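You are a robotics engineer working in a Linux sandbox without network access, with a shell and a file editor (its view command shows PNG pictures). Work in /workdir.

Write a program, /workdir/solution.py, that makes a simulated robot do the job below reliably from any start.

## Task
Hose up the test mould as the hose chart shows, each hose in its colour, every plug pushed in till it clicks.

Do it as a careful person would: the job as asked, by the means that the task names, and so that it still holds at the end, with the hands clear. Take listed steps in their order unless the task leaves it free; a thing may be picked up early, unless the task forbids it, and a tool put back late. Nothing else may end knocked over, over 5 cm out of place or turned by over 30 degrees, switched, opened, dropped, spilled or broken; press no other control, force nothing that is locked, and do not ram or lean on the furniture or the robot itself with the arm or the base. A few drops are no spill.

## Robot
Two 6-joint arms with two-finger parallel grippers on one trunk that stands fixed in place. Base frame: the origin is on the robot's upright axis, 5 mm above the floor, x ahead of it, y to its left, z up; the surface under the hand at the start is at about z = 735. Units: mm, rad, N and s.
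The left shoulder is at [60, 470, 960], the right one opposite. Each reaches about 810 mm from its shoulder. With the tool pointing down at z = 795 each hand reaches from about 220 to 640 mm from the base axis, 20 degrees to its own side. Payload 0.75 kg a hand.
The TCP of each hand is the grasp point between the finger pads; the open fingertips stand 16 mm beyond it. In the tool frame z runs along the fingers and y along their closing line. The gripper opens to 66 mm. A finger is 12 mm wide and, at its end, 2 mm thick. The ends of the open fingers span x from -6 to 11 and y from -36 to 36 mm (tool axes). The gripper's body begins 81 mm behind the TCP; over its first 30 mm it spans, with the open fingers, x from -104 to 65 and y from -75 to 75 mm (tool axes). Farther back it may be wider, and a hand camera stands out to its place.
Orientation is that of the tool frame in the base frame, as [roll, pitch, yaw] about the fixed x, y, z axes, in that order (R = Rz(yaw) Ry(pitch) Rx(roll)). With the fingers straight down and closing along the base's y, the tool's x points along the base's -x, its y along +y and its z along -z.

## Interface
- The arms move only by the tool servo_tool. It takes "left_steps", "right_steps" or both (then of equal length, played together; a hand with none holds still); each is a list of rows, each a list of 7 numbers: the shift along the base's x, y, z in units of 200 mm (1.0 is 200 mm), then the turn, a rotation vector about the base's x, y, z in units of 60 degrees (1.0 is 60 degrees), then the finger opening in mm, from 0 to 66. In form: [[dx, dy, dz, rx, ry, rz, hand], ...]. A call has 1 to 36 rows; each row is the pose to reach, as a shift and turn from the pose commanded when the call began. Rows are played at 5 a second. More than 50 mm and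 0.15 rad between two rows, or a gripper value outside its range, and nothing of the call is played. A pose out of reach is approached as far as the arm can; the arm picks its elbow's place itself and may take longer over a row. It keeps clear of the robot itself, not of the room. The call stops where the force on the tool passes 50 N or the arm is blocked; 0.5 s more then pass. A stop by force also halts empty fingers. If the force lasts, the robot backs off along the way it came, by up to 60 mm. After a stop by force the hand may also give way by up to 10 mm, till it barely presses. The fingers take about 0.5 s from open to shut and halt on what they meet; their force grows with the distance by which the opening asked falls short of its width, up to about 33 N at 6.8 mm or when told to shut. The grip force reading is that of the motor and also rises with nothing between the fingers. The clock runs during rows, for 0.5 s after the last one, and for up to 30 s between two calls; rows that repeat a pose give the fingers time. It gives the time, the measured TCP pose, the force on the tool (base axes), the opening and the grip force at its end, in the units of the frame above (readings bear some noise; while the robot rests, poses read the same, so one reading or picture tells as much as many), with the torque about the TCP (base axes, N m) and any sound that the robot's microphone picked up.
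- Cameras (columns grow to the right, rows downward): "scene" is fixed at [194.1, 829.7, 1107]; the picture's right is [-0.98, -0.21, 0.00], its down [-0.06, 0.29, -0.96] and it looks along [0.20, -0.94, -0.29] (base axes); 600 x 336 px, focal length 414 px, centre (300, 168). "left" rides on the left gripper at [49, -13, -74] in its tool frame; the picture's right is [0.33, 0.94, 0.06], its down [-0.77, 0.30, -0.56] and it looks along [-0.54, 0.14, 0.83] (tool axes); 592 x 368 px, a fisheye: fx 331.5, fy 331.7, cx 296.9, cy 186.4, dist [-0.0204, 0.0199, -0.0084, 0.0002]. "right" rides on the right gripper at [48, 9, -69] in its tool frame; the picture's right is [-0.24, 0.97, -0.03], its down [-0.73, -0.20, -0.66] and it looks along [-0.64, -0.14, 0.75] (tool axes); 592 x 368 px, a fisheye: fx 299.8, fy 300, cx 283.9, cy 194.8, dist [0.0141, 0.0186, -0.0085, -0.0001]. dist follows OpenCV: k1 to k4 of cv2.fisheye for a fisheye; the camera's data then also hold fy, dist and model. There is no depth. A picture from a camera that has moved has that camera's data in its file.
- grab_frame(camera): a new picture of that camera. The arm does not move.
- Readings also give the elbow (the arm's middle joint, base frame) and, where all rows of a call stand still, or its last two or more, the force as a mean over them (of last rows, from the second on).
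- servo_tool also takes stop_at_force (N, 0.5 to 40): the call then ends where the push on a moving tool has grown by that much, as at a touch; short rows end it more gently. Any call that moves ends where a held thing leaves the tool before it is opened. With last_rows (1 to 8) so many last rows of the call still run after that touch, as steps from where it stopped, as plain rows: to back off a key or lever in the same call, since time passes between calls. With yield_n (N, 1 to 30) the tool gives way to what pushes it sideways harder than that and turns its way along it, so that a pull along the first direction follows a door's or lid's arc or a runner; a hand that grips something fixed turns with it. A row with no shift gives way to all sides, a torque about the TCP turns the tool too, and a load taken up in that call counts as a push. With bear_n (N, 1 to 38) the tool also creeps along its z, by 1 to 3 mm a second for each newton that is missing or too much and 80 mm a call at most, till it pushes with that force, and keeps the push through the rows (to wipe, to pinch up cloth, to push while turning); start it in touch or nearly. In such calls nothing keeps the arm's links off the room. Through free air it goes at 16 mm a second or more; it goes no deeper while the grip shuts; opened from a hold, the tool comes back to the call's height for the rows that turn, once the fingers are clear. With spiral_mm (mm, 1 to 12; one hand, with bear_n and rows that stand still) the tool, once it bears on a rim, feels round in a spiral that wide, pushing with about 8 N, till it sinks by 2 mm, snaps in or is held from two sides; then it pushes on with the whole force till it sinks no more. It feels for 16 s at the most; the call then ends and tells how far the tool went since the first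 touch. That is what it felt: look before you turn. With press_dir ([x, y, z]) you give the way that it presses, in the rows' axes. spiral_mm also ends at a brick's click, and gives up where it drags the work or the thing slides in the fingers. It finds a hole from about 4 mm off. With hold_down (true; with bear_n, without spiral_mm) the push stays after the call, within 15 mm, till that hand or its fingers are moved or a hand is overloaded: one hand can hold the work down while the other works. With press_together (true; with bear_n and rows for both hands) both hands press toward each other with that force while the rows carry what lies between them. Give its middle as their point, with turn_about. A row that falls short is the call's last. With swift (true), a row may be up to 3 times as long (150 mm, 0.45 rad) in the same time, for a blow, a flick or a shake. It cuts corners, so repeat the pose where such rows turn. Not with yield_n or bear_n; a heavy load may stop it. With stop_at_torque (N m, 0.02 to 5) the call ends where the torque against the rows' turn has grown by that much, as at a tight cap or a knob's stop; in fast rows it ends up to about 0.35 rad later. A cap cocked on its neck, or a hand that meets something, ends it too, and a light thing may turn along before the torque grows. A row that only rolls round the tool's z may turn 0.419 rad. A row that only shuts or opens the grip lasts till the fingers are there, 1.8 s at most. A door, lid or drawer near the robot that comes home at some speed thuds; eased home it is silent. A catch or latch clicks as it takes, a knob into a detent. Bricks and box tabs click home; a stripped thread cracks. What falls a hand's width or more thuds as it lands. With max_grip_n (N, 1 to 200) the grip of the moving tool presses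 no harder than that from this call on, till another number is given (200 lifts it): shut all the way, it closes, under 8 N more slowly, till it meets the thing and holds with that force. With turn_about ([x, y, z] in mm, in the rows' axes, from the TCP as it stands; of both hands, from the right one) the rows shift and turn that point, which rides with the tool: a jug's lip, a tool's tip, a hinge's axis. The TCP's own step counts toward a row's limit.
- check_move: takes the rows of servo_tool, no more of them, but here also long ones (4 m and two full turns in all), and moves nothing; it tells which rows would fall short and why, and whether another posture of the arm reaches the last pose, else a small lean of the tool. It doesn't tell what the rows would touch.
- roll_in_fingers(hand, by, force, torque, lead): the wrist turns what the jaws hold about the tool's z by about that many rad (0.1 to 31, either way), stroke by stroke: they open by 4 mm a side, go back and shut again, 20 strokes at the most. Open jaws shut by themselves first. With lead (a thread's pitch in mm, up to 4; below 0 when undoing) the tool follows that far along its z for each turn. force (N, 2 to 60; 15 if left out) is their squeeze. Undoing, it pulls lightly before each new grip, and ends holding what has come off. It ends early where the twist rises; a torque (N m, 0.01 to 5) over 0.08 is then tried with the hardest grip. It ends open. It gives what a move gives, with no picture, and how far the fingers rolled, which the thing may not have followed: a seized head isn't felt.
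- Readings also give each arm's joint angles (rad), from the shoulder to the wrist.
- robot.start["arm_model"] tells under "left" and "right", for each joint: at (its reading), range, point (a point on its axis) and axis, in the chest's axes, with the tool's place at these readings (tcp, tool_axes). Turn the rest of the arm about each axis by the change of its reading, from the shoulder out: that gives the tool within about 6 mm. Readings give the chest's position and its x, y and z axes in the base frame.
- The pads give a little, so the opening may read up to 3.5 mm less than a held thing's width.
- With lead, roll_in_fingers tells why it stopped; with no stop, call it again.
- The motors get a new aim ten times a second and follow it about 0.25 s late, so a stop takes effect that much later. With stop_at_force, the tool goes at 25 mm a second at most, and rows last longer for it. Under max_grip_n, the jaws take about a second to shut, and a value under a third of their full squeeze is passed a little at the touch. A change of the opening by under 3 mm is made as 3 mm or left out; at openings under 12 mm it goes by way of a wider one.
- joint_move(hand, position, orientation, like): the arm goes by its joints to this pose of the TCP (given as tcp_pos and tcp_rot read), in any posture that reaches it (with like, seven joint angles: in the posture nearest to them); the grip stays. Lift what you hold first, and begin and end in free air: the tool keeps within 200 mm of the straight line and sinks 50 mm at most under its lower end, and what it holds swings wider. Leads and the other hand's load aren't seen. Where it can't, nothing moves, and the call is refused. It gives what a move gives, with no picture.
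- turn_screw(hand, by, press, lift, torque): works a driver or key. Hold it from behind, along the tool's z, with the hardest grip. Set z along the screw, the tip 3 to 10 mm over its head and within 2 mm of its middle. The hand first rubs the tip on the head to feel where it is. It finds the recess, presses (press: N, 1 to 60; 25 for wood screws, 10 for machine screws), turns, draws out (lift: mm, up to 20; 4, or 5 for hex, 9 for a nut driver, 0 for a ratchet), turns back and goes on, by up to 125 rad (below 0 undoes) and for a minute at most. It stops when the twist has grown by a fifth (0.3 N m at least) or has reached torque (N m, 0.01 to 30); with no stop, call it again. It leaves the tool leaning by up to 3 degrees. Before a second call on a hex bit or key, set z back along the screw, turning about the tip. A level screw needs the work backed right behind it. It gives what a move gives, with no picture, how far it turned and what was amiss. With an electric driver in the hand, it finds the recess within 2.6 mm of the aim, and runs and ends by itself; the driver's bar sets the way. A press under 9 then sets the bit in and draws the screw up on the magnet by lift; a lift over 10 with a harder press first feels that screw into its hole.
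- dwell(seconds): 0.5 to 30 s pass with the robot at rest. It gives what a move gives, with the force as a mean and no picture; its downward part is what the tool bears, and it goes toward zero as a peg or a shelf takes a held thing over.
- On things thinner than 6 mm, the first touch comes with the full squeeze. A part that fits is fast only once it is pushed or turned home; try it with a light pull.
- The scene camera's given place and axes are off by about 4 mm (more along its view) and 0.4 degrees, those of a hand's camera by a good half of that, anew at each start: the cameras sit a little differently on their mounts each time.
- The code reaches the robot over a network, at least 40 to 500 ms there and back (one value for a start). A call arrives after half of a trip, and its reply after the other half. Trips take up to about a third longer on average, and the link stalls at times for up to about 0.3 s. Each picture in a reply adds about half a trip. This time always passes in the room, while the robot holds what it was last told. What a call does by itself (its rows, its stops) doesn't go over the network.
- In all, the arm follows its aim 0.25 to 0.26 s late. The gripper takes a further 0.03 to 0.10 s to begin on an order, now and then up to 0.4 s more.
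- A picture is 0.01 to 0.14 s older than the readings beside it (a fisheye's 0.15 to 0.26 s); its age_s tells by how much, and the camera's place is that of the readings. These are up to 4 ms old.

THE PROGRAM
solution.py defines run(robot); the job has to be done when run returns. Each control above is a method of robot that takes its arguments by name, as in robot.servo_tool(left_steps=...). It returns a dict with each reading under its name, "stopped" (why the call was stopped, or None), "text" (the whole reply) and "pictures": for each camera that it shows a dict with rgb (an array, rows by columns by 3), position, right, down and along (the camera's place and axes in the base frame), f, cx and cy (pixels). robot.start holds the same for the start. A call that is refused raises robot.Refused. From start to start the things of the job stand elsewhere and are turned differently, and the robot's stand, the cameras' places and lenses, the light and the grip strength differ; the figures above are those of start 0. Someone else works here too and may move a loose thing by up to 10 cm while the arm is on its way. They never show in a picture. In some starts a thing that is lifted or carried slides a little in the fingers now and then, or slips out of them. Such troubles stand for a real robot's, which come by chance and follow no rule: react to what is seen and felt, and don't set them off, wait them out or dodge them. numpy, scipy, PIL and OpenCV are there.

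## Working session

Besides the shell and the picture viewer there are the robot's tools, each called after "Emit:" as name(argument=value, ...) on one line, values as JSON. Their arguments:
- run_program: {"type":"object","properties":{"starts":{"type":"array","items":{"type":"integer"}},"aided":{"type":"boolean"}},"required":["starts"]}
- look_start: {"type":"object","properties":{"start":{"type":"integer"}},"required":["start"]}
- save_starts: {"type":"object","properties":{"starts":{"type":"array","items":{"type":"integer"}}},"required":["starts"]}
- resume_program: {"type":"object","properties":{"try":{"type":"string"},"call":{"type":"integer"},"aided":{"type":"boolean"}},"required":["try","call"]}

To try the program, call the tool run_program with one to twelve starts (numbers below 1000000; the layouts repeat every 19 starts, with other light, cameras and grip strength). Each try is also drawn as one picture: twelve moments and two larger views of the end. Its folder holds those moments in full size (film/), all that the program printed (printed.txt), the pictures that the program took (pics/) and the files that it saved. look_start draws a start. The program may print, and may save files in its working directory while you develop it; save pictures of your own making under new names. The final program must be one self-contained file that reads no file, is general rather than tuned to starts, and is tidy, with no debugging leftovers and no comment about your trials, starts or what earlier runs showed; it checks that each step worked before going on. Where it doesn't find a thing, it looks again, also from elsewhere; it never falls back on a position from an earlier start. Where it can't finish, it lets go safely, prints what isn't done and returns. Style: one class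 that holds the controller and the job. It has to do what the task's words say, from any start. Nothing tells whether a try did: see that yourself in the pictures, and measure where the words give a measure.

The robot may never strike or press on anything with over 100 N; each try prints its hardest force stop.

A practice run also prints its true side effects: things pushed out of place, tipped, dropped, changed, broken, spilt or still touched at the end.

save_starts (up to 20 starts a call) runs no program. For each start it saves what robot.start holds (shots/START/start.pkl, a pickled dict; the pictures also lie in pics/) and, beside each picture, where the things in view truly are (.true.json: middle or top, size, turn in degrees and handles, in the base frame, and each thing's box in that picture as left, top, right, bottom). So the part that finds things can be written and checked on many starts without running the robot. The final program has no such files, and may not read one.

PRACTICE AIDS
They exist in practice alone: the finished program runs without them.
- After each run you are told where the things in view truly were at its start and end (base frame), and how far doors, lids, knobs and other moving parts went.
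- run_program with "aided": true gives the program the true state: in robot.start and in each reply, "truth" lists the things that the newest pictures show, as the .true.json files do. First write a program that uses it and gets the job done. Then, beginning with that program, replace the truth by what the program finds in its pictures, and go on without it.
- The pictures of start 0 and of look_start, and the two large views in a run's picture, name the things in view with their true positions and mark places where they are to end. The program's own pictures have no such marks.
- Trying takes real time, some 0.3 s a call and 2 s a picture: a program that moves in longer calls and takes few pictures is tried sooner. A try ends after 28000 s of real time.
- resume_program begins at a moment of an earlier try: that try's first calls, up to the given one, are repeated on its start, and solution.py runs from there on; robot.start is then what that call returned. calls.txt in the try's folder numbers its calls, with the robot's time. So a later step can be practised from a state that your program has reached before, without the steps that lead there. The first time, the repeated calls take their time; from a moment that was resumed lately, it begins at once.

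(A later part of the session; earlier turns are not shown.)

```bash
cd /workdir && cat src/40_calib* src/50_row* src/55_bench* src/60_plugs*
```

```text
    # ---------------------------------------------------------------- calibration

    def learn_fingers(self, hand, views):
        """Mask the open fingers: they stay dark and grey wherever the camera looks."""
        chroma = np.percentile([np.ptp(cv2.blur(v["rgb"], (3, 3)), axis=2) for v in views], 80, axis=0)
        free = cv2.medianBlur((chroma > 22).astype(np.uint8), 7)
        self.free[hand] = cv2.erode(free, np.ones((7, 7), np.uint8))

    def learn_seat(self, hand, views):
        """Tell from the corners of the open fingertips how far the camera sits off its stated place."""
        view = views[0]
        green = np.percentile([v["rgb"] @ [-0.5, 1, 0] for v in views], 85, axis=0).astype(np.float32)
        (pos, axes), place = self.pose_at(hand, view["joints"]), self.camera(view)[0]
        x, y = np.mgrid[-8:26:0.1, 20:48:0.1]
        rays, corners = [], []
        for side in (-1, 1):
            grid = pos + np.dstack([x, side * y, np.full_like(x, FINGER_CORNER[2])]) @ axes.T
            seen = self.sample(view, green, grid)
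            corner = np.argmax(np.where(seen < np.percentile(seen, [10, 70]) @ [0.65, 0.35], x - 0.6 * y, -99))
            rays.append(unit(grid.reshape(-1, 3)[corner] - place))
            corners.append(pos + axes @ (FINGER_CORNER * [1, side, 1]) - place)
        fit = least_squares(lambda shift: (unit(corners - axes @ shift) - rays).ravel(), np.zeros(3))
        self.note('seat', hand, fit.x, np.abs(fit.fun).max())  #D
        if np.abs(fit.fun).max() < 0.006:
            self.seat[hand] += fit.x

    def find_features(self, view):
        if "rays" not in view:
            mask = cv2.erode(self.free[view["hand"]], np.ones((7, 7), np.uint8))
            grey = cv2.cvtColor(view["rgb"], cv2.COLOR_RGB2GRAY)
            spots, looks = cv2.SIFT_create(600, contrastThreshold=0.015).detectAndCompute(grey, mask)
            looks = np.zeros((0, 128), np.float32) if looks is None else looks
            view["rays"] = self.local_rays(view, np.reshape([s.pt for s in spots], (-1, 2)) - 0.25)
            view["looks"] = unit(np.sqrt(looks))

    def match(self, a, b, gate):
        """Camera rays of the features that look alike in two views and meet within the gate."""
        (place_a, axes_a), (place_b, axes_b) = self.camera(a), self.camera(b)
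        base = np.linalg.norm(place_b - place_a)
        if min(len(a["rays"]), len(b["rays"])) < 8 or base < 30:
            return np.zeros((0, 2, 3))
        rays_a, rays_b, across = a["rays"] @ axes_a.T, b["rays"] @ axes_b.T, unit(place_b - place_a)
        angle_a, angle_b = np.arccos(rays_a @ across)[:, None], np.arccos(rays_b @ across)
        meet = np.abs(unit(np.cross(across, rays_a)) @ rays_b.T) < gate
        meet &= (angle_b - angle_a > -gate) & (angle_b - angle_a < 1.3)
        apart = np.where(meet, np.sqrt(np.maximum(2 - 2 * a["looks"] @ b["looks"].T, 0)), 0.6)
        nearest, k = np.partition(apart, 1, axis=1), apart.argmin(1)
        sure = (nearest[:, 0] < 0.75 * nearest[:, 1]) & (apart.argmin(0)[k] == np.arange(len(k)))
        return np.stack([a["rays"][sure], b["rays"][k[sure]]], 1)

    def calibrate(self, views):
        """Fit the arms' errors and each view's wrist play so that the rays to shared features meet.

        Gives the number of features that bear out each view."""
        for view in views:
            self.find_features(view)
        joints = np.array([view.setdefault("read", view["joints"]) for view in views])
        is_left = np.array([view["hand"] == "left" for view in views])
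        pairs = list(itertools.combinations(range(len(views)), 2))
        spread = np.r_[ERROR_SPREAD, ERROR_SPREAD, np.full(3 * len(views), WRIST_PLAY)]

        def unpack(x):
            left, right, play = np.split(x * spread, [15, 30])
            return dict(left=left, right=right), joints + np.pad(play.reshape(-1, 3), ((0, 0), (3, 0)))

        def misses(x):
            errors, played = unpack(x)
            left, right = (self.camera_at(h, played, errors[h]) for h in HANDS)
            place = np.where(is_left[:, None], left[0], right[0])[owners]
            rays = apply(np.where(is_left[:, None, None], left[1], right[1])[owners], local)
            normals = np.cross((place[:, 1] - place[:, 0])[:, None], rays)
            return (normals[:, 0] * rays[:, 1]).sum(1) / np.sqrt((normals ** 2).sum((1, 2))) / RAY_NOISE

        x = np.r_[self.errors["left"], self.errors["right"], np.zeros(3 * len(views))] / spread
        for gate in (0.15, 0.06, 0.02):
            found = [self.match(views[m], views[n], gate) for m, n in pairs]
            local, owners = np.concatenate(found), np.repeat(pairs, [len(f) for f in found], axis=0)
            for tolerance in np.maximum(np.geomspace(0.6, 0.06, 10) * gate / RAY_NOISE, 1.0):
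                miss = misses(x)
                trust = 1 / (1 + (miss / tolerance) ** 2)
                slope = np.array([trust * (misses(x + dx) - miss) / 1e-3 for dx in 1e-3 * np.eye(len(x))])
                x -= np.linalg.solve(slope @ slope.T + tolerance ** 2 * np.eye(len(x)),
                                     slope @ (trust * miss) + tolerance ** 2 * x)
            self.errors, played = unpack(x)
            for view, q in zip(views, played):
                view["joints"] = q
        self.cal = dict(sd=np.sqrt(np.diag(np.linalg.inv(slope @ slope.T + np.eye(len(x))))) * spread, miss=np.abs(misses(x)), owners=owners, left=is_left[owners])  #D
        return np.bincount(owners[np.abs(misses(x)) < 1].ravel(), minlength=len(views))

    # ---------------------------------------------------------------- colours

    def learn_table_colour(self, hand, views):
        x, y = np.mgrid[200:460:10.0, -500:500:10.0]
        grid = np.dstack([x, y, np.full_like(x, self.table)])
        seen = [self.sample(v, v["rgb"], grid)[self.sample(v, self.free[hand], grid) > 0] for v in views]
        self.ground[hand] = np.median(unit(np.vstack(seen) + 1.0), axis=0)

    def colours(self, view):
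        """How blue, how yellow or brassy, and how red each pixel is, from 0 to 1."""
        if "colours" not in view:
            rgb = cv2.GaussianBlur(view["rgb"].astype(np.float32), (0, 0), 0.6) + 6
            hue, vivid, _ = cv2.split(cv2.cvtColor(rgb / np.float32(self.ground[view["hand"]]), cv2.COLOR_RGB2HSV))
            vivid *= 1 + ramp(rgb[..., 2], 235, 258)
            vivid = ramp(vivid, 0.14, 0.5) * ramp(np.ptp(rgb, axis=2) / rgb.max(2), 0.1, 0.3)
            hue = (hue + 60) % 360 - 60
            red = ramp(hue, -30, -18) * ramp(hue, 14, 8) * ramp(rgb[..., 0] / rgb[..., 1], 1.0, 1.5)
            shares = [ramp(hue, 195, 210) * ramp(hue, 285, 265), ramp(hue, 8, 14) * ramp(hue, 75, 55), red]
            view["colours"] = np.dstack(shares) * vivid[..., None]
        return view["colours"]

    def colour_map(self, views, grid):
        """The views' colours at an even, level grid of points, the sharpest view counting most."""
        coarse = cv2.resize(grid, None, fx=0.2, fy=0.2)
        total, weights = 0, 1e-4
        for view in views:
            sight = self.camera(view)[0] - coarse
            sharp = 300 * sight[..., 2] / (sight ** 2).sum(-1)
            pixels, weight = (cv2.resize(np.float32(a), grid.shape[1::-1]) for a in (self.project(view, coarse), sharp ** 4))
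            weight = (weight * cv2.remap(self.unhidden(view), pixels, None, cv2.INTER_NEAREST))[..., None]
            total = total + weight * cv2.remap(self.colours(view), pixels, None, cv2.INTER_LINEAR)
            weights = weights + weight
        return total / weights

    # ---------------------------------------------------------------- sockets

    def find_blocks(self, views):
        """Rough middle and heading of the row of sockets, from the blue and the red block."""
        x, y = np.mgrid[380:800:5.0, -620:620:5.0]
        grid = np.dstack([x, y, np.full_like(x, self.table + SOCKET_HEIGHT)])
        filled = cv2.blur(self.colour_map(views, grid), (19, 13))
        best, found = 0.8, None
        for a, b in itertools.product(peaks(filled[..., 0], 21, 0.3), peaks(filled[..., 2], 21, 0.3)):
            span = grid[a] - grid[b]
            heading, score = np.arctan2(-span[0], span[1]), filled[a][0] + filled[b][2]
            if 380 < np.linalg.norm(span) < 640 and abs(heading) < 0.5 and score > best:
                best, found = score, ((grid[a] + grid[b]) / 2 - 50 * level(heading), heading)
        return found

    def bore_likeness(self, view, grid, step):
        """How much the view looks like a bore with its pale rim at each point of an upright grid."""
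        reach = int(8 / step)
        radius = step * np.hypot(*np.mgrid[-reach:reach + 1, -reach:reach + 1])
        bore = np.interp(radius, [3.3, 4.5, 5.7], [0, 1, 0.55]).astype(np.float32)
        pixels = self.project(view, grid).astype(np.float32)
        grey = cv2.remap(np.log(view["rgb"] @ np.float32([0.6, 0.2, 0.2]) + 20), pixels, None, cv2.INTER_LINEAR)
        free = cv2.remap(self.past_fingers(view), pixels, None, cv2.INTER_NEAREST)
        return np.pad(cv2.matchTemplate(grey, bore, cv2.TM_CCOEFF_NORMED), reach), cv2.erode(free, np.ones((reach, reach)))

    def find_sockets(self, views, middle, heading):
        """Fit the row of ten sockets to the bores that the views agree on; tells whether all are there."""
        ahead, left = level(heading), level(heading + np.pi / 2)
        steps = np.array([1.5 * ahead, UP, left])
        corner = middle - 54 * ahead - 40 * UP - 380 * left
        grid = corner + np.moveaxis(np.indices((73, 81, 761)), 0, -1) @ steps
        votes, weights = 0, 0.4
        for view in views:
            sight = grid[36, 40] - self.camera(view)[0]
            weight = np.clip(250 * (sight @ ahead) / (sight ** 2).sum(1), 0, 1.2) ** 2
            if weight.max() > 0.25:
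                likeness, free = self.bore_likeness(view, np.vstack(grid), 1.0)
                votes, weights = votes + likeness * free * weight, weights + free * weight
        votes = np.reshape(votes / weights, grid.shape[:3])

        def row(x):
            offsets = np.cumsum([x[5] / 2, x[5], x[5], x[6], x[7]])
            along = level(x[3] / 300 + np.pi / 2) + UP * x[4] / 300
            return x[:3] + np.outer(np.r_[offsets[::-1], -offsets], along)

        def support(x):
            return ndimage.map_coordinates(votes, np.linalg.solve(steps.T, (row(x) - corner).T), order=1)

        guesses = []
        for a, b in itertools.permutations([grid[p] for p in peaks(votes, (21, 15, 15), 0.2)[:30]], 2):
            span = np.linalg.norm(a - b)
            for m, n in itertools.combinations(range(6), 2):
                if n - m >= 3 and 42 < (a - b) @ left / (n - m) < 62:
                    centre = a + (b - a) * (2.5 - m) / (n - m)
                    lean = 300 * np.array([np.arctan2(b[0] - a[0], a[1] - b[1]), (a[2] - b[2]) / span])
                    guesses.append(np.r_[centre, lean, span / (n - m)])
        guesses.sort(key=lambda x: -support(np.r_[x, 0, 0])[2:8].sum())
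        fits = []
        for guess in guesses[:4]:
            x = max((np.r_[guess, gap, pitch] for gap in range(75, 125) for pitch in range(46, 70)),
                    key=lambda x: support(x).sum())
            fits.append(minimize(lambda x: -support(x).sum(), x, method="Nelder-Mead",
                                 options=dict(initial_simplex=x + np.eye(9, 8))))
        if not fits:
            return False
        x = min(fits, key=lambda fit: fit.fun).x
        self.note('row', x, support(x))  #D
        self.sockets, self.heading = dict(zip(SOCKETS, row(x))), x[3] / 300
        self.scale = x[5] / SOCKET_PITCH
        self.table = x[2] - SOCKET_HEIGHT * self.scale
        self.votes = [grid[p] for p in peaks(votes, (21, 15, 15), 0.2)[:30]]  #D
        return support(x).min() > 0.15 and support(x).mean() > 0.3

    def row_frame(self):
        """The middle of the row of sockets, and as columns the ways into them, to their left and up."""
        return (self.sockets["3"] + self.sockets["4"]) / 2, turn(self.heading * UP)

    def solids(self):
        """Lowest and highest corners, in the row's frame, of the mould, the blocks and the sockets."""
        middle, axes = self.row_frame()
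        at = {name: (place - middle) @ axes for name, place in self.sockets.items()}
        boxes = [np.array(MOULD_BOX) * self.scale]
        boxes += [(at[a] + at[b]) / 2 + np.array(BLOCK_BOX) * self.scale for a, b in ("AB", "CD")]
        boxes += [at[name] + np.array(PLUGGED_BOX if name in self.filled else SOCKET_BOX) * self.scale for name in SOCKETS]
        return np.array(boxes)

    def clearance(self, points):
        """The distance from points to the nearest solid."""
        middle, axes = self.row_frame()
        local = (points - middle) @ axes
        return np.min([np.maximum(low - local, local - high).max(-1) for low, high in self.solids()], axis=0)

    def blank(self, view, mask, corners):
        """Blank a box, given by its eight corners, in a mask of the view."""
        for face in ((0, 1, 3, 2), (4, 5, 7, 6), (1, 3, 7, 5), (0, 1, 5, 4), (2, 3, 7, 6)):
            edges = np.linspace(corners[list(face)], corners[np.roll(face, -1)], 12, axis=1)
            cv2.fillPoly(mask, [self.project(view, np.vstack(edges)).round().astype(np.int32)], 0)

    def past_fingers(self, view):
        """The pixels in which no finger is seen."""
        if view["opening"] > 60:
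            return self.free[view["hand"]]
        pos, axes = self.pose_at(view["hand"], view["joints"])
        mask = np.ones(view["rgb"].shape[:2], np.uint8)
        for side in (-1, 1):
            corners = [[x, side * (view["opening"] / 2 + y), z] for z, back, front, thick in FINGER_SHAPE
                       for x in (back + 1, front) for y in (-0.5, 1.5 * thick + 1)]
            self.blank(view, mask, pos + corners @ axes.T)
        return mask

    def unhidden(self, view):
        """The pixels in which neither a finger nor a solid is seen."""
        if not self.sockets:
            return self.past_fingers(view)
        if "unhidden" not in view:
            middle, axes = self.row_frame()
            view["unhidden"] = self.past_fingers(view).copy()
            for box in self.solids():
                self.blank(view, view["unhidden"], middle + list(itertools.product(*box.T)) @ axes.T)
        return view["unhidden"]

    # ---------------------------------------------------------------- plugs

    def spot_plugs(self, views, low, high):
        """What may be loose plugs within a box on the table, by their outline from above, the clearest first."""
        x, y = np.mgrid[low[0]:high[0]:1.0, low[1]:high[1]:1.0]
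        grid = np.dstack([x, y, np.full_like(x, self.table + PLUG_RADIUS + 1)])
        shares = self.colour_map(views, grid)
        headings = np.radians(np.arange(-180, 180, 8))
        plugs = []
        for colour in range(3):
            thick = cv2.GaussianBlur(shares[..., colour], (0, 0), 4.5 * self.scale)
            spots = 2 * np.argwhere((thick > 0.66)[::2, ::2])

            def cover(share, alongs, offs):
                local = self.scale * np.add.outer(alongs, 1j * np.outer([-1, 1], offs)).ravel()
                at = (spots @ [1, 1j])[:, None, None] + np.outer(np.exp(1j * headings), local)
                return ndimage.map_coordinates(shares[..., share], [at.real, at.imag], order=0).mean(-1)

            sleeve = cover(colour, [-7, 0, 8], [5.5]) * (1 - 0.5 * cover(colour, [-17], [8]))
            brass = (cover(1, [16], [1.5, 6]) + 0.1) * cover(1, [25, 30], [1])
            score = sleeve * np.sqrt(brass) * (1 - 0.5 * cover(1, [30], [9])) * (1 - 0.7 * cover(1, [41], [1, 4]))
            best, heading = np.zeros((2, *x.shape))
            best[tuple(spots.T)], heading[tuple(spots.T)] = score.max(1), headings[score.argmax(1)]
            plugs += [Plug(colour, grid[p], heading[p], score=best[p]) for p in peaks(best, 19, 0.25)]
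        return sorted(plugs, key=lambda plug: -plug.score)

    def draw_plug(self, plug, place, rays):
        """How much of each ray from a place meets the plug's coloured parts, and its brass."""
        axis, sight = plug.axis, plug.place - place
        slant = rays @ axis
        flat = np.sqrt(1 - slant ** 2)
        off = np.abs(rays @ np.cross(axis, sight)) / flat / self.scale
        along = ((rays @ sight - slant * (sight @ axis)) * slant / flat ** 2 - sight @ axis) / self.scale
        edge = np.linalg.norm(sight) * EDGE
        drawn = np.zeros((len(rays), 2))
        for back, front, radius, brass in sorted(PLUG_PARTS, key=lambda part: -abs(part[0] + part[1] + 2 * sight @ axis)):
            chord = np.abs(slant) / flat * np.sqrt(np.maximum(radius ** 2 - off ** 2, 0))
            cover = ramp(np.minimum(radius - off, flat * (np.minimum(along - back, front - along) + chord)), *edge)
            drawn += cover[:, None] * (np.eye(2)[brass] - drawn)
        return drawn

    def compare_plug(self, plug, view, free):
        """A function that tells how a plug near this one differs from the view, pixel by pixel."""
        place, axes = self.camera(view)
        distance = np.linalg.norm(plug.place - place)
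        ends = self.project(view, plug.place + np.outer([-12, 28], plug.axis)).astype(int)
        near = cv2.line(np.zeros_like(free), *ends.tolist(), 1, int(30 * view["f"] / distance) + 1) & free
        rows, columns = np.nonzero(near)
        rays = self.local_rays(view, np.column_stack([columns, rows])) @ axes.T
        seen = self.colours(view)[rows, columns]
        paint = np.eye(3)[[plug.colour, 1]]
        weight = 1 - seen @ (1 - paint.max(0))
        return lambda other: ((self.draw_plug(other, place, rays) @ paint - seen) * weight[:, None])[:, paint.any(0)].ravel()

    def shown(self, view, plug):
        """How sharply the view shows the whole plug."""
        sight = self.camera(view)[0] - plug.place
        line = plug.place + np.outer(np.linspace(-14, 36, 12), plug.axis)
        free = self.sample(view, self.unhidden(view), line[None]).mean()
        return free ** 2 * 300 * np.linalg.norm(np.cross(sight, plug.axis)) / (sight @ sight)

    def fit_plug(self, plug, views):
        """The spotted plug in the pose that best matches the sharpest views, scored by that match."""
        views = sorted((v for v in views if self.shown(v, plug) > 0.1), key=lambda v: -self.shown(v, plug))[:4]
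        if not views:
            return replace(plug, score=0.0)
        checks = [self.compare_plug(plug, view, self.unhidden(view)) for view in views]

        def misfit(x):
            other = plug.nudged(x)
            lying = [0.3 * (other.place[2] - self.table - PLUG_RADIUS * self.scale), 20 * other.tilt]
            return np.concatenate([*(check(other) for check in checks), lying, 0.05 * x])

        x, miss = descend(misfit, 5)
        return replace(plug.nudged(x), score=plug.score * (1 - np.mean(miss ** 2) * (1 if plug.colour == 1 else 2) / 0.3))

    def find_plugs(self, views, low, high):
        """The loose plugs within a box on the table, the best match first."""
        fitted = [self.fit_plug(plug, views) for plug in self.spot_plugs(views, low, high)[:40]]
        plugs = []
        for plug in sorted(fitted, key=lambda plug: -plug.score):
            if plug.score > 0.1 and all(np.linalg.norm(plug.place + 6 * plug.axis - other.place - 6 * other.axis) > 12 for other in plugs):
                plugs.append(plug)
        return plugs
```

```bash
cd /workdir && cat src/65_hoses* src/70_plan* src/80_handle* src/90_job*
```

```text
    # ---------------------------------------------------------------- hoses

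    def map_hoses(self, views):
        """How much each colour looks like the middle of a hose, in a stack of layers over the table."""
        self.origin = np.array([*AREA[0], self.table + 4])
        x, y = np.mgrid[AREA[0][0]:AREA[1][0]:CELL[0], AREA[0][1]:AREA[1][1]:CELL[1]]
        layers = []
        for z in self.origin[2] + CELL[2] * np.arange(9):
            shares = self.colour_map(views, np.dstack([x, y, np.full_like(x, z)]))
            layers.append(cv2.GaussianBlur(shares, (0, 0), 1.3) * ramp(cv2.GaussianBlur(shares, (0, 0), 7), 0.95, 0.7))
        self.hoses = np.stack(layers, 2)

    def hose_at(self, points):
        """The three colours' shares at points."""
        at = np.moveaxis((points - self.origin) / CELL, -1, 0)
        return np.stack([ndimage.map_coordinates(self.hoses[..., c], at, order=1, mode="nearest") for c in range(3)], -1)

    def trace(self, plug, ends):
        """Follow the hose from a plug by a beam search; gives the least cost and that course to each end."""
        bends, rises = (a.ravel() for a in np.meshgrid([0, 0.06, -0.06, 0.13, -0.13, 0.25, -0.25, 0.45, -0.45], [0, 2, -2]))
        courses = (plug.place - 14 * plug.axis)[None, None]
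        headings, costs = np.array([plug.heading + np.pi]), np.zeros(1)
        found = {end: (np.inf, None) for end in ends}
        for length in np.arange(5, 1.12 * HOSE_LENGTH, 5):
            headings = headings[:, None] + bends
            places = courses[:, -1:] + np.sqrt(25 - rises ** 2)[:, None] * level(headings) + np.outer(rises, UP)
            shares, height = self.hose_at(places), places[..., 2] - self.origin[2]
            seen = np.maximum(shares[..., plug.colour], 0.6 * shares.max(-1))
            costs = costs[:, None] + (1 - seen) ** 2 + 5 * bends ** 2 + 0.02 * abs(rises) + 0.001 * height + (height < -2)
            order = np.argsort(costs, axis=None)
            cells = np.dstack([places / [3, 3, 6], headings / 0.12]).reshape(-1, 4).round()[order] @ [1, 1e3, 1e6, 1e9]
            keep = np.unravel_index(order[np.sort(np.unique(cells, return_index=True)[1])[:700]], costs.shape)
            courses = np.concatenate([courses[keep[0]], places[keep][:, None]], 1)
            headings, costs = headings[keep], costs[keep]
            for end in ends:
                gap = np.linalg.norm((courses[:, -1] - end.place + 17 * end.axis) * [1, 1, 0.5], axis=1)
                total = costs + (gap / 6) ** 2 + 5 * wrap(headings - end.heading) ** 2 + ((length - HOSE_LENGTH) / 10) ** 2
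                if total.min() < found[end][0]:
                    found[end] = total.min(), courses[total.argmin()]
        return found

    def seated(self, socket):
        colour = next(COLOURS.index(name) for link, name in CHART.items() if socket in link)
        place = self.sockets[socket] - NUT_END * self.scale * level(self.heading)
        return Plug(colour, place, self.heading, score=1.0, socket=socket)

    def pair_up(self, plugs, count):
        """The likeliest hoses, as many as count at the most, that join plugs of one colour."""
        joins = {}
        for plug in plugs:
            for end, (cost, course) in self.trace(plug, [other for other in plugs if other is not plug]).items():
                hose = Hose((plug, end), course, cost + 4 * (2 - plug.score - end.score))
                rival = joins.get(frozenset(hose.ends))
                if hose.cost < (rival.cost if rival else WORST_HOSE):
                    joins[frozenset(hose.ends)] = hose

        def total(hoses):
            shared = sum(np.sum(cKDTree(a.course[:, :2]).query(b.course[:, :2])[0] < 3) + 1e3 * len(set(a.ends) & set(b.ends))
                         for a, b in itertools.combinations(hoses, 2))
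            return sum(hose.cost - WORST_HOSE for hose in hoses) + 0.2 * shared

        choices = sorted((c for n in range(count + 1) for c in itertools.combinations(joins.values(), n)), key=total)
        self.note('pairs', [round(total(c), 1) for c in choices[:3]], [(round(h.cost, 1), *[(e.socket, e.place.round(), round(np.degrees(e.heading)), round(e.score, 2)) for e in h.ends]) for h in choices[0]])  #D
        return list(choices[0])

    def find_hoses(self, views):
        self.map_hoses(views)
        loose = self.find_plugs(views, *AREA)
        hoses = []
        for colour, name in enumerate(COLOURS):
            count = list(CHART.values()).count(name)
            seated = [plug for plug in map(self.seated, self.filled) if plug.colour == colour]
            if len(seated) < 2 * count:
                hoses += self.pair_up((seated + [p for p in loose if p.colour == colour])[:2 * count + 2], count)
        return hoses

    # ---------------------------------------------------------------- planning

    def hand_clearance(self, pos, axes, opening):
        """The least distance between the solids and the gripper at a pose."""
        points = [[x, side * (opening / 2 + y), z] for side in (-1, 1) for z, back, front, thick in np.linspace(*FINGER_SHAPE, 9)
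                  for x in (back, front) for y in (0, thick / 2, thick)]
        points += [[x, y, -81] for x in (-104, -20, 65) for y in (-75, 0, 75)]
        return self.clearance(pos[..., None, :] + np.array(points) @ np.swapaxes(axes, -1, -2)).min(-1)

    def strain(self, hand, pos, axes, opening):
        """Near zero for an easy pose, 10 or more for one that can't be taken."""
        room = self.room(hand, pos, axes)
        return 1.5 * ramp(room, 0.3, 0.05) + 20 * ramp(room, 0.05, -0.03) + 20 * ramp(self.hand_clearance(pos, axes, opening), 5, -1)

    def gaps(self, plug, radius):
        """How far from the axis the right and the left finger can come down, and how crowded the spot is."""
        offs = radius + np.arange(2.0, 16.0)
        across = np.multiply.outer(np.outer([-1, 1], offs), level(plug.heading + np.pi / 2))
        points = plug.place - 2 * UP + across[:, :, None] + np.outer([-9, -2, 5], plug.axis)
        taken = (self.hose_at(points).sum(-1).max(-1) > 0.55) & (offs > radius + 3)
        edge = np.where(taken.any(1), offs[taken.argmax(1)], np.inf)
        return np.clip(edge - 5, radius + 1.5, radius + 7), ramp(edge - radius, 10, 4).sum()

    def insertion(self, hand, socket, tip, pitch):
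        """The least strained pose that has the tip, given in the tool frame, at the socket's face."""
        rolls = np.radians(np.arange(-50, 51, 5))
        axes = tool_axes(np.full_like(rolls, self.heading), np.full_like(rolls, pitch), rolls)
        pos = self.sockets[socket] - axes @ tip
        strain = np.maximum(self.strain(hand, pos + 14 * level(self.heading), axes, 26),
                            self.strain(hand, pos - 30 * level(self.heading) + 30 * UP, axes, 26)) + 2.5 * rolls ** 2
        best = strain.argmin()
        return pos[best], axes[best], strain[best]

    def grasp_strain(self, hand, plug, pitch):
        axes = tool_axes(plug.heading, pitch)
        pos = plug.place - axes @ HOLD
        return self.strain(hand, pos + np.outer([0, 25, 50], self.way_out(axes)), np.array(3 * [axes]), 28).max()

    @staticmethod
    def way_out(axes):
        return unit(UP - axes[:, 2])

    def targets(self, hose, hoses):
        """The sockets for a hose's two ends: hoses keep their order from left to right, and so do ends."""
        left = level(self.heading + np.pi / 2)
        links = [link for link, name in CHART.items() if name == COLOURS[hose.ends[0].colour]]
        for n, end in enumerate(hose.ends):
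            if end.socket:
                link = next(link for link in links if end.socket in link)
                return link if link[n] == end.socket else link[::-1]
        links = [link for link in links if not self.filled & set(link)]
        rivals = [h for h in hoses if h.ends[0].colour == hose.ends[0].colour and not any(end.socket for end in h.ends)]
        rivals.sort(key=lambda h: -(h.ends[0].place + h.ends[1].place) @ left)
        if not links:
            return ""
        link = links[min(rivals.index(hose), len(links) - 1)]
        swept = np.cross(hose.course - hose.course[0], np.roll(hose.course, -1, 0) - hose.course[0])[:, 2].sum()
        return link if swept > 0 else link[::-1]

    def shade(self, socket, plug):
        """How much a hose from the socket would be in the way of picking a plug up, from 0 to 1."""
        ahead, left, _ = (plug.place - self.sockets[socket]) @ self.row_frame()[1]
        return ramp(abs(left), 55, 25) * np.interp(-ahead, [90, 150, 240], [1, 0.4, 0])

    def plan(self, hoses):
        """The best way to put each loose plug in, the one to begin with first."""
        loose = [end for hose in hoses for end in hose.ends if not end.socket]
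        tip = lambda pitch: HOLD + (NIPPLE_END * self.scale + 2) * np.array([-np.cos(pitch), 0, np.sin(pitch)])
        steps = []
        for hose in hoses:
            for plug, socket in zip(hose.ends, self.targets(hose, hoses)):
                if plug.socket or socket in self.filled:
                    continue
                strain, hand, pitch = min(
                    (self.grasp_strain(hand, plug, pitch) + self.insertion(hand, socket, tip(pitch), pitch)[2]
                     + 6 * (pitch - 0.3) ** 2, hand, pitch) for hand in HANDS for pitch in np.radians(np.arange(5, 46, 5)))
                shades = sum(self.shade(socket, other) for other in loose if other is not plug)
                shaded = max(self.shade(other, plug) for other in set(SOCKETS) - self.filled)
                crowd = self.gaps(plug, PLUG_RADIUS * self.scale)[1]
                rank = 2.5 * (strain > 10) + 3 * shades - shaded + crowd + self.failures[socket] - 0.7 * any(end.socket for end in hose.ends)
                steps.append(Step(hose, plug, socket, hand, pitch, strain, rank))
        self.note('plan', [(s.socket, s.hand[0], round(np.degrees(s.pitch)), round(s.strain, 1), round(s.rank, 1)) for s in steps])  #D
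        return sorted(steps, key=lambda step: step.rank)

    # ---------------------------------------------------------------- handling

    def above(self, pos):
        """Over a position, high enough to pass the hoses that are plugged in."""
        return pos + UP * max(self.table + 100 - pos[2], 0)

    def rise(self, hand):
        pos, axes = self.pose(hand)
        pos = pos + 50 * self.way_out(axes)
        return self.move(hand, (pos, axes), (self.above(pos), axes), step=16)

    def sight_plug(self, hand, plug, pitch):
        """The plug as it is seen from right above it, or None if it has gone."""
        axes = tool_axes(plug.heading, pitch)
        pos = plug.place - axes @ HOLD + 60 * self.way_out(axes)
        self.move(hand, (self.above(pos), axes), (pos, axes), opening=34, rest=5)
        self.note('VIEW hover')  #D
        view = self.look(hand)
        seen = self.fit_plug(replace(plug, score=1.0), [view])
        self.note('sight', (seen.place - plug.place).round(1), np.degrees([seen.heading - plug.heading, seen.tilt]).round(), round(seen.score, 2))  #D
        return seen if seen.score > 0.3 else None

    def take(self, hand, plug, pitch):
        """Grip the plug's sleeve with the fingertips on the table; gives how it lies in the tool frame."""
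        (right, left), _ = self.gaps(plug, PLUG_RADIUS * self.scale)
        axes = tool_axes(plug.heading, pitch)
        pos = plug.place - 2 * plug.axis + (left - right) / 2 * axes[:, 1]
        pos[2] = self.table + PLUG_RADIUS
        pos -= axes @ HOLD
        near = pos + 26 * self.way_out(axes)
        self.move(hand, (near, axes), step=16, opening=left + right, rest=3)
        self.trim(hand, near, axes, within=1.3)
        self.move(hand, (pos, axes), (pos - 5 * UP, axes), step=5, rest=2, stop_at_force=12)
        self.note('down', (self.pose(hand)[0] - pos).round(1), self.force(hand), (right, left))  #D
        self.stay(hand, 3, 0)
        at, at_axes = self.pose(hand)
        held = plug.moved(-at @ at_axes, at_axes.T)
        self.note('grip', self.width(hand), round(self.scale, 3), held.place.round(1), np.degrees([held.heading, held.tilt]).round(1))  #D
        if not 14 < self.width(hand) / self.scale < 20:
            return None
        tilt = np.arcsin(level(plug.heading) @ at_axes[:, 2])
        held = replace(held, heading=np.pi, tilt=tilt)
        return replace(held, place=HOLD + held.axis * ((held.place - HOLD) @ held.axis))

    def inspect(self, hand, held, tag=''):
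        """How the held plug lies in the tool frame now."""
        self.note('VIEW', tag, held.place.round(2).tolist(), round(held.tilt, 4), held.colour)  #D
        self.look(hand)
        return held

    def bore_offset(self, hand, socket):
        """How far the hand's camera sees the socket's bore from where it is mapped."""
        steps = 0.25 * np.array([UP, level(self.heading + np.pi / 2)])
        offsets = (np.moveaxis(np.indices((129, 129)), 0, -1) - 64) @ steps
        self.note('VIEW bore', socket)  #D
        likeness, _ = self.bore_likeness(self.look(hand), self.sockets[socket] + offsets, 0.25)
        self.note('bore', offsets.reshape(-1, 3)[likeness.argmax()].round(1), likeness.max().round(2))  #D
        return offsets.reshape(-1, 3)[likeness.argmax()] * (likeness.max() > 0.5)

    def plug_in(self, hand, held, socket):
        """Carry the held plug to the socket and push it in; tells whether it clicked."""
        ahead = level(self.heading)
        for attempt in range(3):
            pos, axes, _ = self.insertion(hand, socket, held.place + NIPPLE_END * self.scale * held.axis, held.tilt)
            self.move(hand, (self.above(pos - 50 * ahead), axes), step=20, rest=3)
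            held = self.inspect(hand, held, 'way')
            if self.width(hand) < 12:
                return False
            self.move(hand, (pos - 28 * ahead, axes), step=16, rest=3)
            self.trim(hand, pos - 28 * ahead, axes, within=2.0)
            pos = pos + self.bore_offset(hand, socket)
            self.move(hand, (pos - 6 * ahead, axes), step=8, rest=3)
            self.trim(hand, pos - 6 * ahead, axes)
            held = self.inspect(hand, held, 'front')  #D
            self.stay(hand, 10, bear_n=30, spiral_mm=4, press_dir=ahead.tolist())
            self.note('pushed', socket, ((self.pose(hand)[0] - pos) @ self.row_frame()[1]).round(1), self.force(hand), self.width(hand))  #D
            held = self.inspect(hand, held, 'pushed')  #D
            if "snap" in self.reply["text"]:
                return True
            self.move(hand, (self.pose(hand)[0] - 45 * ahead, axes), step=10)
        return False

    def put_down(self, hand):
        pos, axes = self.pose(hand)
        middle, frame = self.row_frame()
        pos = pos - frame[:, 0] * max((pos - middle) @ frame[:, 0] + 110, 0)
        low = pos + UP * (self.table + 20 - pos[2])
        self.move(hand, (self.above(pos), axes), step=20)
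        self.move(hand, (low, axes), step=5, stop_at_force=12)

    def connect(self, step):
        """Put one plug into its socket; tells whether it clicked."""
        hand, clicked = step.hand, False
        self.note('STEP', step.socket, hand, round(np.degrees(step.pitch)), step.plug.place.round(), round(np.degrees(step.plug.heading)))  #D
        plug = self.sight_plug(hand, step.plug, step.pitch)
        held = plug and self.take(hand, plug, step.pitch)
        if held:
            held = self.inspect(hand, held, 'grip')
            self.rise(hand)
            clicked = self.plug_in(hand, held, step.socket)
            if not clicked:
                self.put_down(hand)
        self.stay(hand, 2, 30)
        self.rise(hand)
        return clicked

    # ---------------------------------------------------------------- the job

    def station(self, hand, y, heading):
        target = np.array([370, SIDE[hand] * y, self.table])
        return self.viewpoint(hand, target, 370, *np.radians([SIDE[hand] * heading, -25]))[0]

    def withdraw(self, hand):
        self.move(hand, self.station(hand, *STATIONS[-1]), opening=66)

    def survey(self, first="left"):
        """Pictures of the whole table from above; both hands end out of the way."""
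        views = []
        for hand in sorted(HANDS, key=lambda hand: hand != first):
            for station in STATIONS:
                self.move(hand, self.station(hand, *station), opening=66, rest=5)
                views.append(self.look(hand))
        return views

    def view_row(self, hand, middle, heading):
        side, left = SIDE[hand], level(heading + np.pi / 2)
        views = [self.look_at(hand, middle + side * along * left, distance, *np.radians([side * swing, pitch, side * roll]) + [heading, 0, 0])
                 for along, distance, swing, pitch, roll in ROW_VIEWS]
        views += [self.look_at(hand, np.array([400, side * y, self.table]), 260, *np.radians([-20 * side, -15])) for y in (380, 190, 0)]
        self.withdraw(hand)
        return views

    def find_row(self):
        """Calibrate the arms and find the sockets; tells whether that worked."""
        for hand in HANDS:
            self.withdraw(hand)
        views = self.survey()
        for hand in HANDS:
            own = [view for view in views if view["hand"] == hand]
            self.learn_fingers(hand, own)
            self.learn_table_colour(hand, own)
        row = self.find_blocks(views)
        for hand in HANDS:
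            views += self.view_row(hand, *row)
            own = [view for view in views if view["hand"] == hand]
            self.learn_fingers(hand, own)
            self.learn_seat(hand, own)
        counts = self.calibrate(views)
        self.note('cal', counts)  #D
        return self.find_sockets(views, *self.find_blocks(views))

    def run(self):
        hand = "left"
        if self.find_row():
            for _ in range(16):
                self.keep()  #D
                steps = self.plan(self.find_hoses(self.survey(hand)))
                steps = [step for step in steps if step.strain < 10]
                if not steps:
                    break
                hand = steps[0].hand
                if self.connect(steps[0]):
                    self.filled.add(steps[0].socket)
                else:
                    self.failures[steps[0].socket] += 1
        print("filled", "".join(sorted(self.filled)))
```

```bash
cd /workdir && cat dev/e5.py dev/devtail.py dev/build.py dev/off.py dev/lg.sh dev/ed.py dev/all.sh dev/t14.py dev/t15.py dev/t17.py
```

```text
RESUME='008_start5',138
def experiment(j):
    h='left'; s='B'
    held=Plug(0,np.array([3.99, 0.0, 8.78]),np.pi,0.2686); held.place=held.place+.7*held.axis
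    j.rise(h); F=j.row_frame()[1]; u=F[:,0]; tip=held.place+NIPPLE_END*j.scale*held.axis
    pos,axes,_=j.insertion(h,s,tip,held.tilt)
    j.move(h,(j.above(pos-50*u),axes),(pos-40*u,axes),(pos-28*u,axes),step=16,rest=4); b=j.bore_offset(h,s); pos=pos+b
    def err(): p,a=j.pose(h); return np.r_[(p+a@tip-j.sockets[s]-b)@F,np.degrees(rotvec(a@axes.T)@F)[1:]]
    for off in [(0.5,0.7),(2,0.7),(-1,0.7),(0.5,2.2),(0.5,-.8),(3.5,.7),(0.5,3.5),(-2.2,.7),(0.5,0.71)]:
        p=pos+F@[0,*off]; t=''
        for d in (-16,-9,-4,0,1.5):
            j.move(h,(p+d*u,axes),step=4,rest=3)
            if d>-9: t+=' %s'%err()[:3].round(1)
        slack=j.slack[h].copy(); j.note(off,t)
        for f in (3,6,9,12)+((15,19,23,27,31,35) if off[1]==.71 else ()):
            e=err(); j.lean(h,j.joints_for(h,pos+F@e[:3]+1*u,axes)+slack+j.give(h,tip,f*u)); j.note('   ',f,err().round(1),(j.force(h)@F).round())
            if err()[0]>5 and off[1]!=.71 or 'snap' in j.reply['text']: break
        e=err(); j.lean(h,j.joints_for(h,pos+F@e[:3],axes)); j.note('    unload',err().round(1))
        if off[1]==.71: break
        j.move(h,(pos-30*u,axes),step=6); j.look(h); j.note([(t['yaw'],t['tilt']) for t in j.robot.truth if t['name']=='blue hose plug' and t['centre'][2]>770])
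    def note(self, *a):
        with open('log.txt', 'a') as f:
            print('[%d %.0f]' % (getattr(self.robot, 'n', 0), self.reply.get('time', 0)), *a, file=f)

    def keep(self):
        d = {k: v for k, v in self.__dict__.items() if k not in ('robot', 'reply', 'hoses', 'cal', 'votes', 'note', 'find_row')}
        with open('state.pkl', 'ab') as f: _pickle.dump((self.robot.n, d), f)


import pickle as _pickle, time as _time
np.set_printoptions(precision=2, suppress=True, linewidth=200, legacy='1.25')


class Spy:
    def __init__(s, robot):
        s.r = robot; s.start = robot.start; s.Refused = robot.Refused; s.n = 0; s.truth = robot.start.get('truth')
        s.f = open('calls.pkl', 'wb'); _pickle.dump(('start', {}, robot.start), s.f)

    def __getattr__(s, name):
        def call(**kw):
            d = getattr(s.r, name)(**kw); s.n += 1
            if 'truth' in d: s.truth = d['truth']
            _pickle.dump((name, kw, d), s.f); s.f.flush()
            ex = [l for l in d['text'].split('\n') if not l.startswith(('left_', 'right_', 'time', 'chest', 'taken')) and 'allow a turn' not in l]
            if ex:
                with open('log.txt', 'a') as f: print('[%d]   >>' % s.n, ex, file=f)
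            return d
        return call


def _stream(p):
    f = open(p, 'rb')
    while True:
        try: yield _pickle.load(f)
        except EOFError: return


def run(robot):
    spy = Spy(robot)
    if 'RESUME' in globals():
        name, n = RESUME
        for k, (call, kw, d) in zip(range(n + 1), _stream(f'/workdir/runs/{name}/calls.pkl')):
            if k == 0:
                spy.start = d; job = HoseJob(spy); spy.f.seek(0); spy.f.truncate(); _pickle.dump(('start', {}, d), spy.f)
            if call == 'servo_tool':
                job.reply = d
                for h in HANDS:
                    if h + '_steps' in kw: job.opening[h] = kw[h + '_steps'][-1][6]
        for k, d in _stream(f'/workdir/runs/{name}/state.pkl'):
            if k <= n: job.__dict__.update({a: b for a, b in d.items() if a != 'opening'})
        job.find_row = lambda: True
    else:
        job = HoseJob(spy)
    (experiment if 'experiment' in globals() else HoseJob.run)(job)
import sys,glob,re
mode=sys.argv[1] if len(sys.argv)>1 else 'dev'
src=''.join(open(f).read() for f in sorted(glob.glob('/workdir/src/*.py')))
dev=src+open('/workdir/dev/devtail.py').read()
open('/workdir/dev/sol.py','w').write(dev)
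if mode=='final':
    out=''.join(l for l in src.splitlines(True) if not l.rstrip().endswith('#D')).rstrip()+'\n\n\ndef run(robot):\n    HoseJob(robot).run()\n'
elif mode=='dev':
    out=dev+(open(sys.argv[2]).read() if len(sys.argv)>2 else '')
if mode!='lib': open('/workdir/solution.py','w').write(out)
import os; os.environ["OMP_NUM_THREADS"]=os.environ["OPENBLAS_NUM_THREADS"]="1"
import sys,pickle,glob,os,time; sys.path.insert(0,'/workdir/dev')
from sol import *
from mont import mont
def stream(p):
    f=open(p,'rb'); L=[]
    while True:
        try: L.append(pickle.load(f))
        except EOFError: return L
class Rep:
    n=0
def load(run,cal=False):
    if isinstance(run,int): run=os.path.basename(glob.glob(f'/workdir/runs/00[56]_start{run}')[0])
    L=stream(f'/workdir/runs/{run}/calls.pkl'); R=Rep(); R.start=L[0][2]; j=HoseJob(R); j.note=lambda *a:None; V=[]; T={}
    for n,(name,kw,d) in enumerate(L):
        for t in d.get('truth',[]): T[t['name'],tuple(np.round(np.array(t['centre'])/1.).astype(int))]=t
        if name=='grab_frame' and kw['camera']!='scene':
            R.grab_frame=lambda camera:d; V.append(j.look(kw['camera'])); V[-1]['n']=n; V[-1]['truth']=d.get('truth')
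        elif name=='servo_tool': j.reply=d
    U=[]
    for t in T.values():
        if not any(u['name']==t['name'] and np.linalg.norm(np.subtract(u['centre'],t['centre']))<6 for u in U): U.append(t)
    j.T=U; j.L=L
    if cal:
        j.errors,j.free,j.seat,Q=pickle.load(open(f'/workdir/w/cal_{run}.pkl','rb'))
        for v,q in zip(V,Q): v['read']=v['joints']; v['joints']=q
        for h in HANDS: j.learn_table_colour(h,[v for v in V if v['hand']==h][:3])
        if os.path.exists(f'/workdir/w/row_{run}.pkl') and cal>1: j.sockets,j.heading,_=pickle.load(open(f'/workdir/w/row_{run}.pkl','rb')); j.scale=np.linalg.norm(j.sockets['1']-j.sockets['2'])/52.6; j.table=j.sockets['3'][2]-47.5*j.scale
    j.runname=run
    return j,V
def show(e): return np.r_[np.degrees(e[:6]),e[6:9],np.degrees(e[9:12]),e[12:]].round(1)
import re,ast
def full(run):
    """job with the run's state, views by call number, tagged views"""
    j,V=load(run); j.S=stream(f'/workdir/runs/{run}/state.pkl'); j.__dict__.update(j.S[0][1]); j.V={v['n']:v for v in V}; j.tags=[]; sock=None
    for l in open(f'/workdir/runs/{run}/log.txt'):
        m=re.match(r'\[(\d+) \d+\] (STEP|VIEW) (\w*) ?(.*)',l)
        if m and m[2]=='STEP': sock=m[3]
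        elif m and int(m[1])+1 in j.V: j.tags.append((m[3],sock,j.V[int(m[1])+1],m[4]))
    return j
def at(j,n): j.__dict__.update([d for k,d in j.S if k<=n][-1])
def heldof(txt):
    m=re.match(r'(\[.*\]) (\S+) (\d)',txt); return Plug(int(m[3]),np.array(ast.literal_eval(m[1])),np.pi,float(m[2]))
def trueplugs(j,v,gauge=0):
    P=[]
    for t in v['truth'] or []:
        if 'plug' in t['name']:
            p=Plug(COLOURS.index(t['name'].split()[0]),np.array(t['centre'])+gauge,np.radians(t['yaw']+90),np.radians(t['tilt']-90)); p.place=p.place-11.7*j.scale*p.axis; P.append(p)
    return P
def gauge(j):
    """map minus truth, from the seated plugs"""
    D=[]; F=j.S[-1][1]['filled']
    for v in list(j.V.values())[-12:]:
        for p in trueplugs(j,v):
            D+=[j.seated(s).place-p.place for s in F if np.linalg.norm(j.seated(s).place-p.place)<16]
    return np.mean(D,0)
# usage: lg.sh RUN [pattern]
grep -E "${2:-STEP|sight|down|grip |bore \[|pushed [0-9A-D]|>>}" /workdir/runs/$1/log.txt | grep -v VIEW | sed -E "s/'stops so far: [0-9]+, the hardest at [0-9]+ N',? ?//; s/; the commanded pose is now the measured one//; s/the (left|right) tool went since the first touch/went/; s/\((left|right) hand\)//; s/it sank and bears again, or is held from two sides/sank/; s/\(the readings are from after the stop\)//; s/ +/ /g" | grep -v '>> \[\]' | cut -c1-${3:-170}
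def sub(f,a,b):
    f='/workdir/'+f; s=open(f).read(); assert s.count(a)==1,(f,a,s.count(a)); open(f,'w').write(s.replace(a,b))
cd /workdir; python3 dev/build.py lib; python3 $1 0 1 2 3 4 5 6 7 8 9 > w/c1.txt & python3 $1 10 11 12 13 14 15 16 17 18 > w/c2.txt; wait; cat w/c1.txt w/c2.txt
from off import *
for s in map(int,sys.argv[1:]):
    j,V=load(s,2); t=time.time(); W=V[:3]+V[13:16]; out=[]; j.note=lambda *a:out.append(a); H=j.find_hoses(W); t1=time.time(); S=j.plan(H)
    print(s,'%.0f %.1f'%(t1-t,time.time()-t1),len(H),[round(o[1][1]-o[1][0]) for o in out[:3]],' '.join('%s%s%d:%.0f'%(a.socket,a.hand[0],round(np.degrees(a.pitch)),a.strain) for a in S))
from off import *
j=full(sys.argv[1]); g=gauge(j); print('gauge',g); F=j.row_frame()[1]
print([t for t in j.V[max(j.V)]['truth'] if 'plug' in t['name']][:1])
for tag,s,v,txt in j.tags:
    if tag in('grip','way','front','pushed'):
        h=heldof(txt); pos,ax=j.pose_at(v['hand'],v['joints']); P=trueplugs(j,v,g); p=min(P,key=lambda p:np.linalg.norm(p.place-pos)); q=p.moved(-pos@ax,ax.T)
        B=np.array([h.axis,[0,1,0],np.cross(h.axis,[0,1,0])]); tip=p.place+NIPPLE_END*j.scale*p.axis
        print(v['n'],s,v['hand'][0],tag.ljust(6),(B@(q.place-h.place)).round(1),np.degrees([wrap(np.pi-q.heading),h.tilt-q.tilt]).round(),((tip-j.sockets[s])@F).round(1) if tag=='front' else '')
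from off import *
def crop(j,v,p,outline=True,size=150,zoom=2,col=False):
    c=j.project(v,p.place+10*p.axis).round().astype(int); y,x=np.mgrid[-size//2:size//2:1/zoom,-size//2:size//2:1/zoom]; px=np.dstack([x+c[0],y+c[1]]).astype(np.float32)
    im=cv2.remap(v['rgb'] if not col else (j.colours(v)[...,::-1]*255).astype(np.uint8),px,None,cv2.INTER_CUBIC)[...,::-1].copy()
    if outline:
        pl,ax=j.camera(v); d=j.draw_plug(p,pl,j.local_rays(v,px.reshape(-1,2))@ax.T).reshape(*x.shape,2)
        for m,cl in ((d[...,0]>.5,(255,255,255)),(d[...,1]>.5,(255,255,255)),(cv2.remap(j.past_fingers(v),px,None,0)>0,(255,0,255))):
            cv2.drawContours(im,cv2.findContours(m.astype(np.uint8),cv2.RETR_LIST,1)[0],-1,cl,1)
    return im
if __name__=='__main__':
  I=[]
  for run,socks in (('008_start16','B24'),('008_start14','A56')):
    j=full(run); g=gauge(j)
    for s in socks:
        for tag in ('hover','grip','way','way','bore','front'):
            v=next(v for t,k,v,_ in j.tags if t==tag and k==s); pos,ax=j.pose_at(v['hand'],v['joints']); p=min(trueplugs(j,v,g),key=lambda p:np.linalg.norm(p.place-pos-(tag=='hover')*60*ax[:,2]))
            I.append(crop(j,v,p,outline=tag in('hover','grip') or len(I)%6==3,col=len(I)%6==3))
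  cv2.imwrite('w/a.png',mont(I,6))
```

```bash
cd /workdir && python3 dev/build.py lib && time python3 dev/t17.py
```

```text
real	0m2.560s
user	0m1.928s
sys	0m0.409s
```

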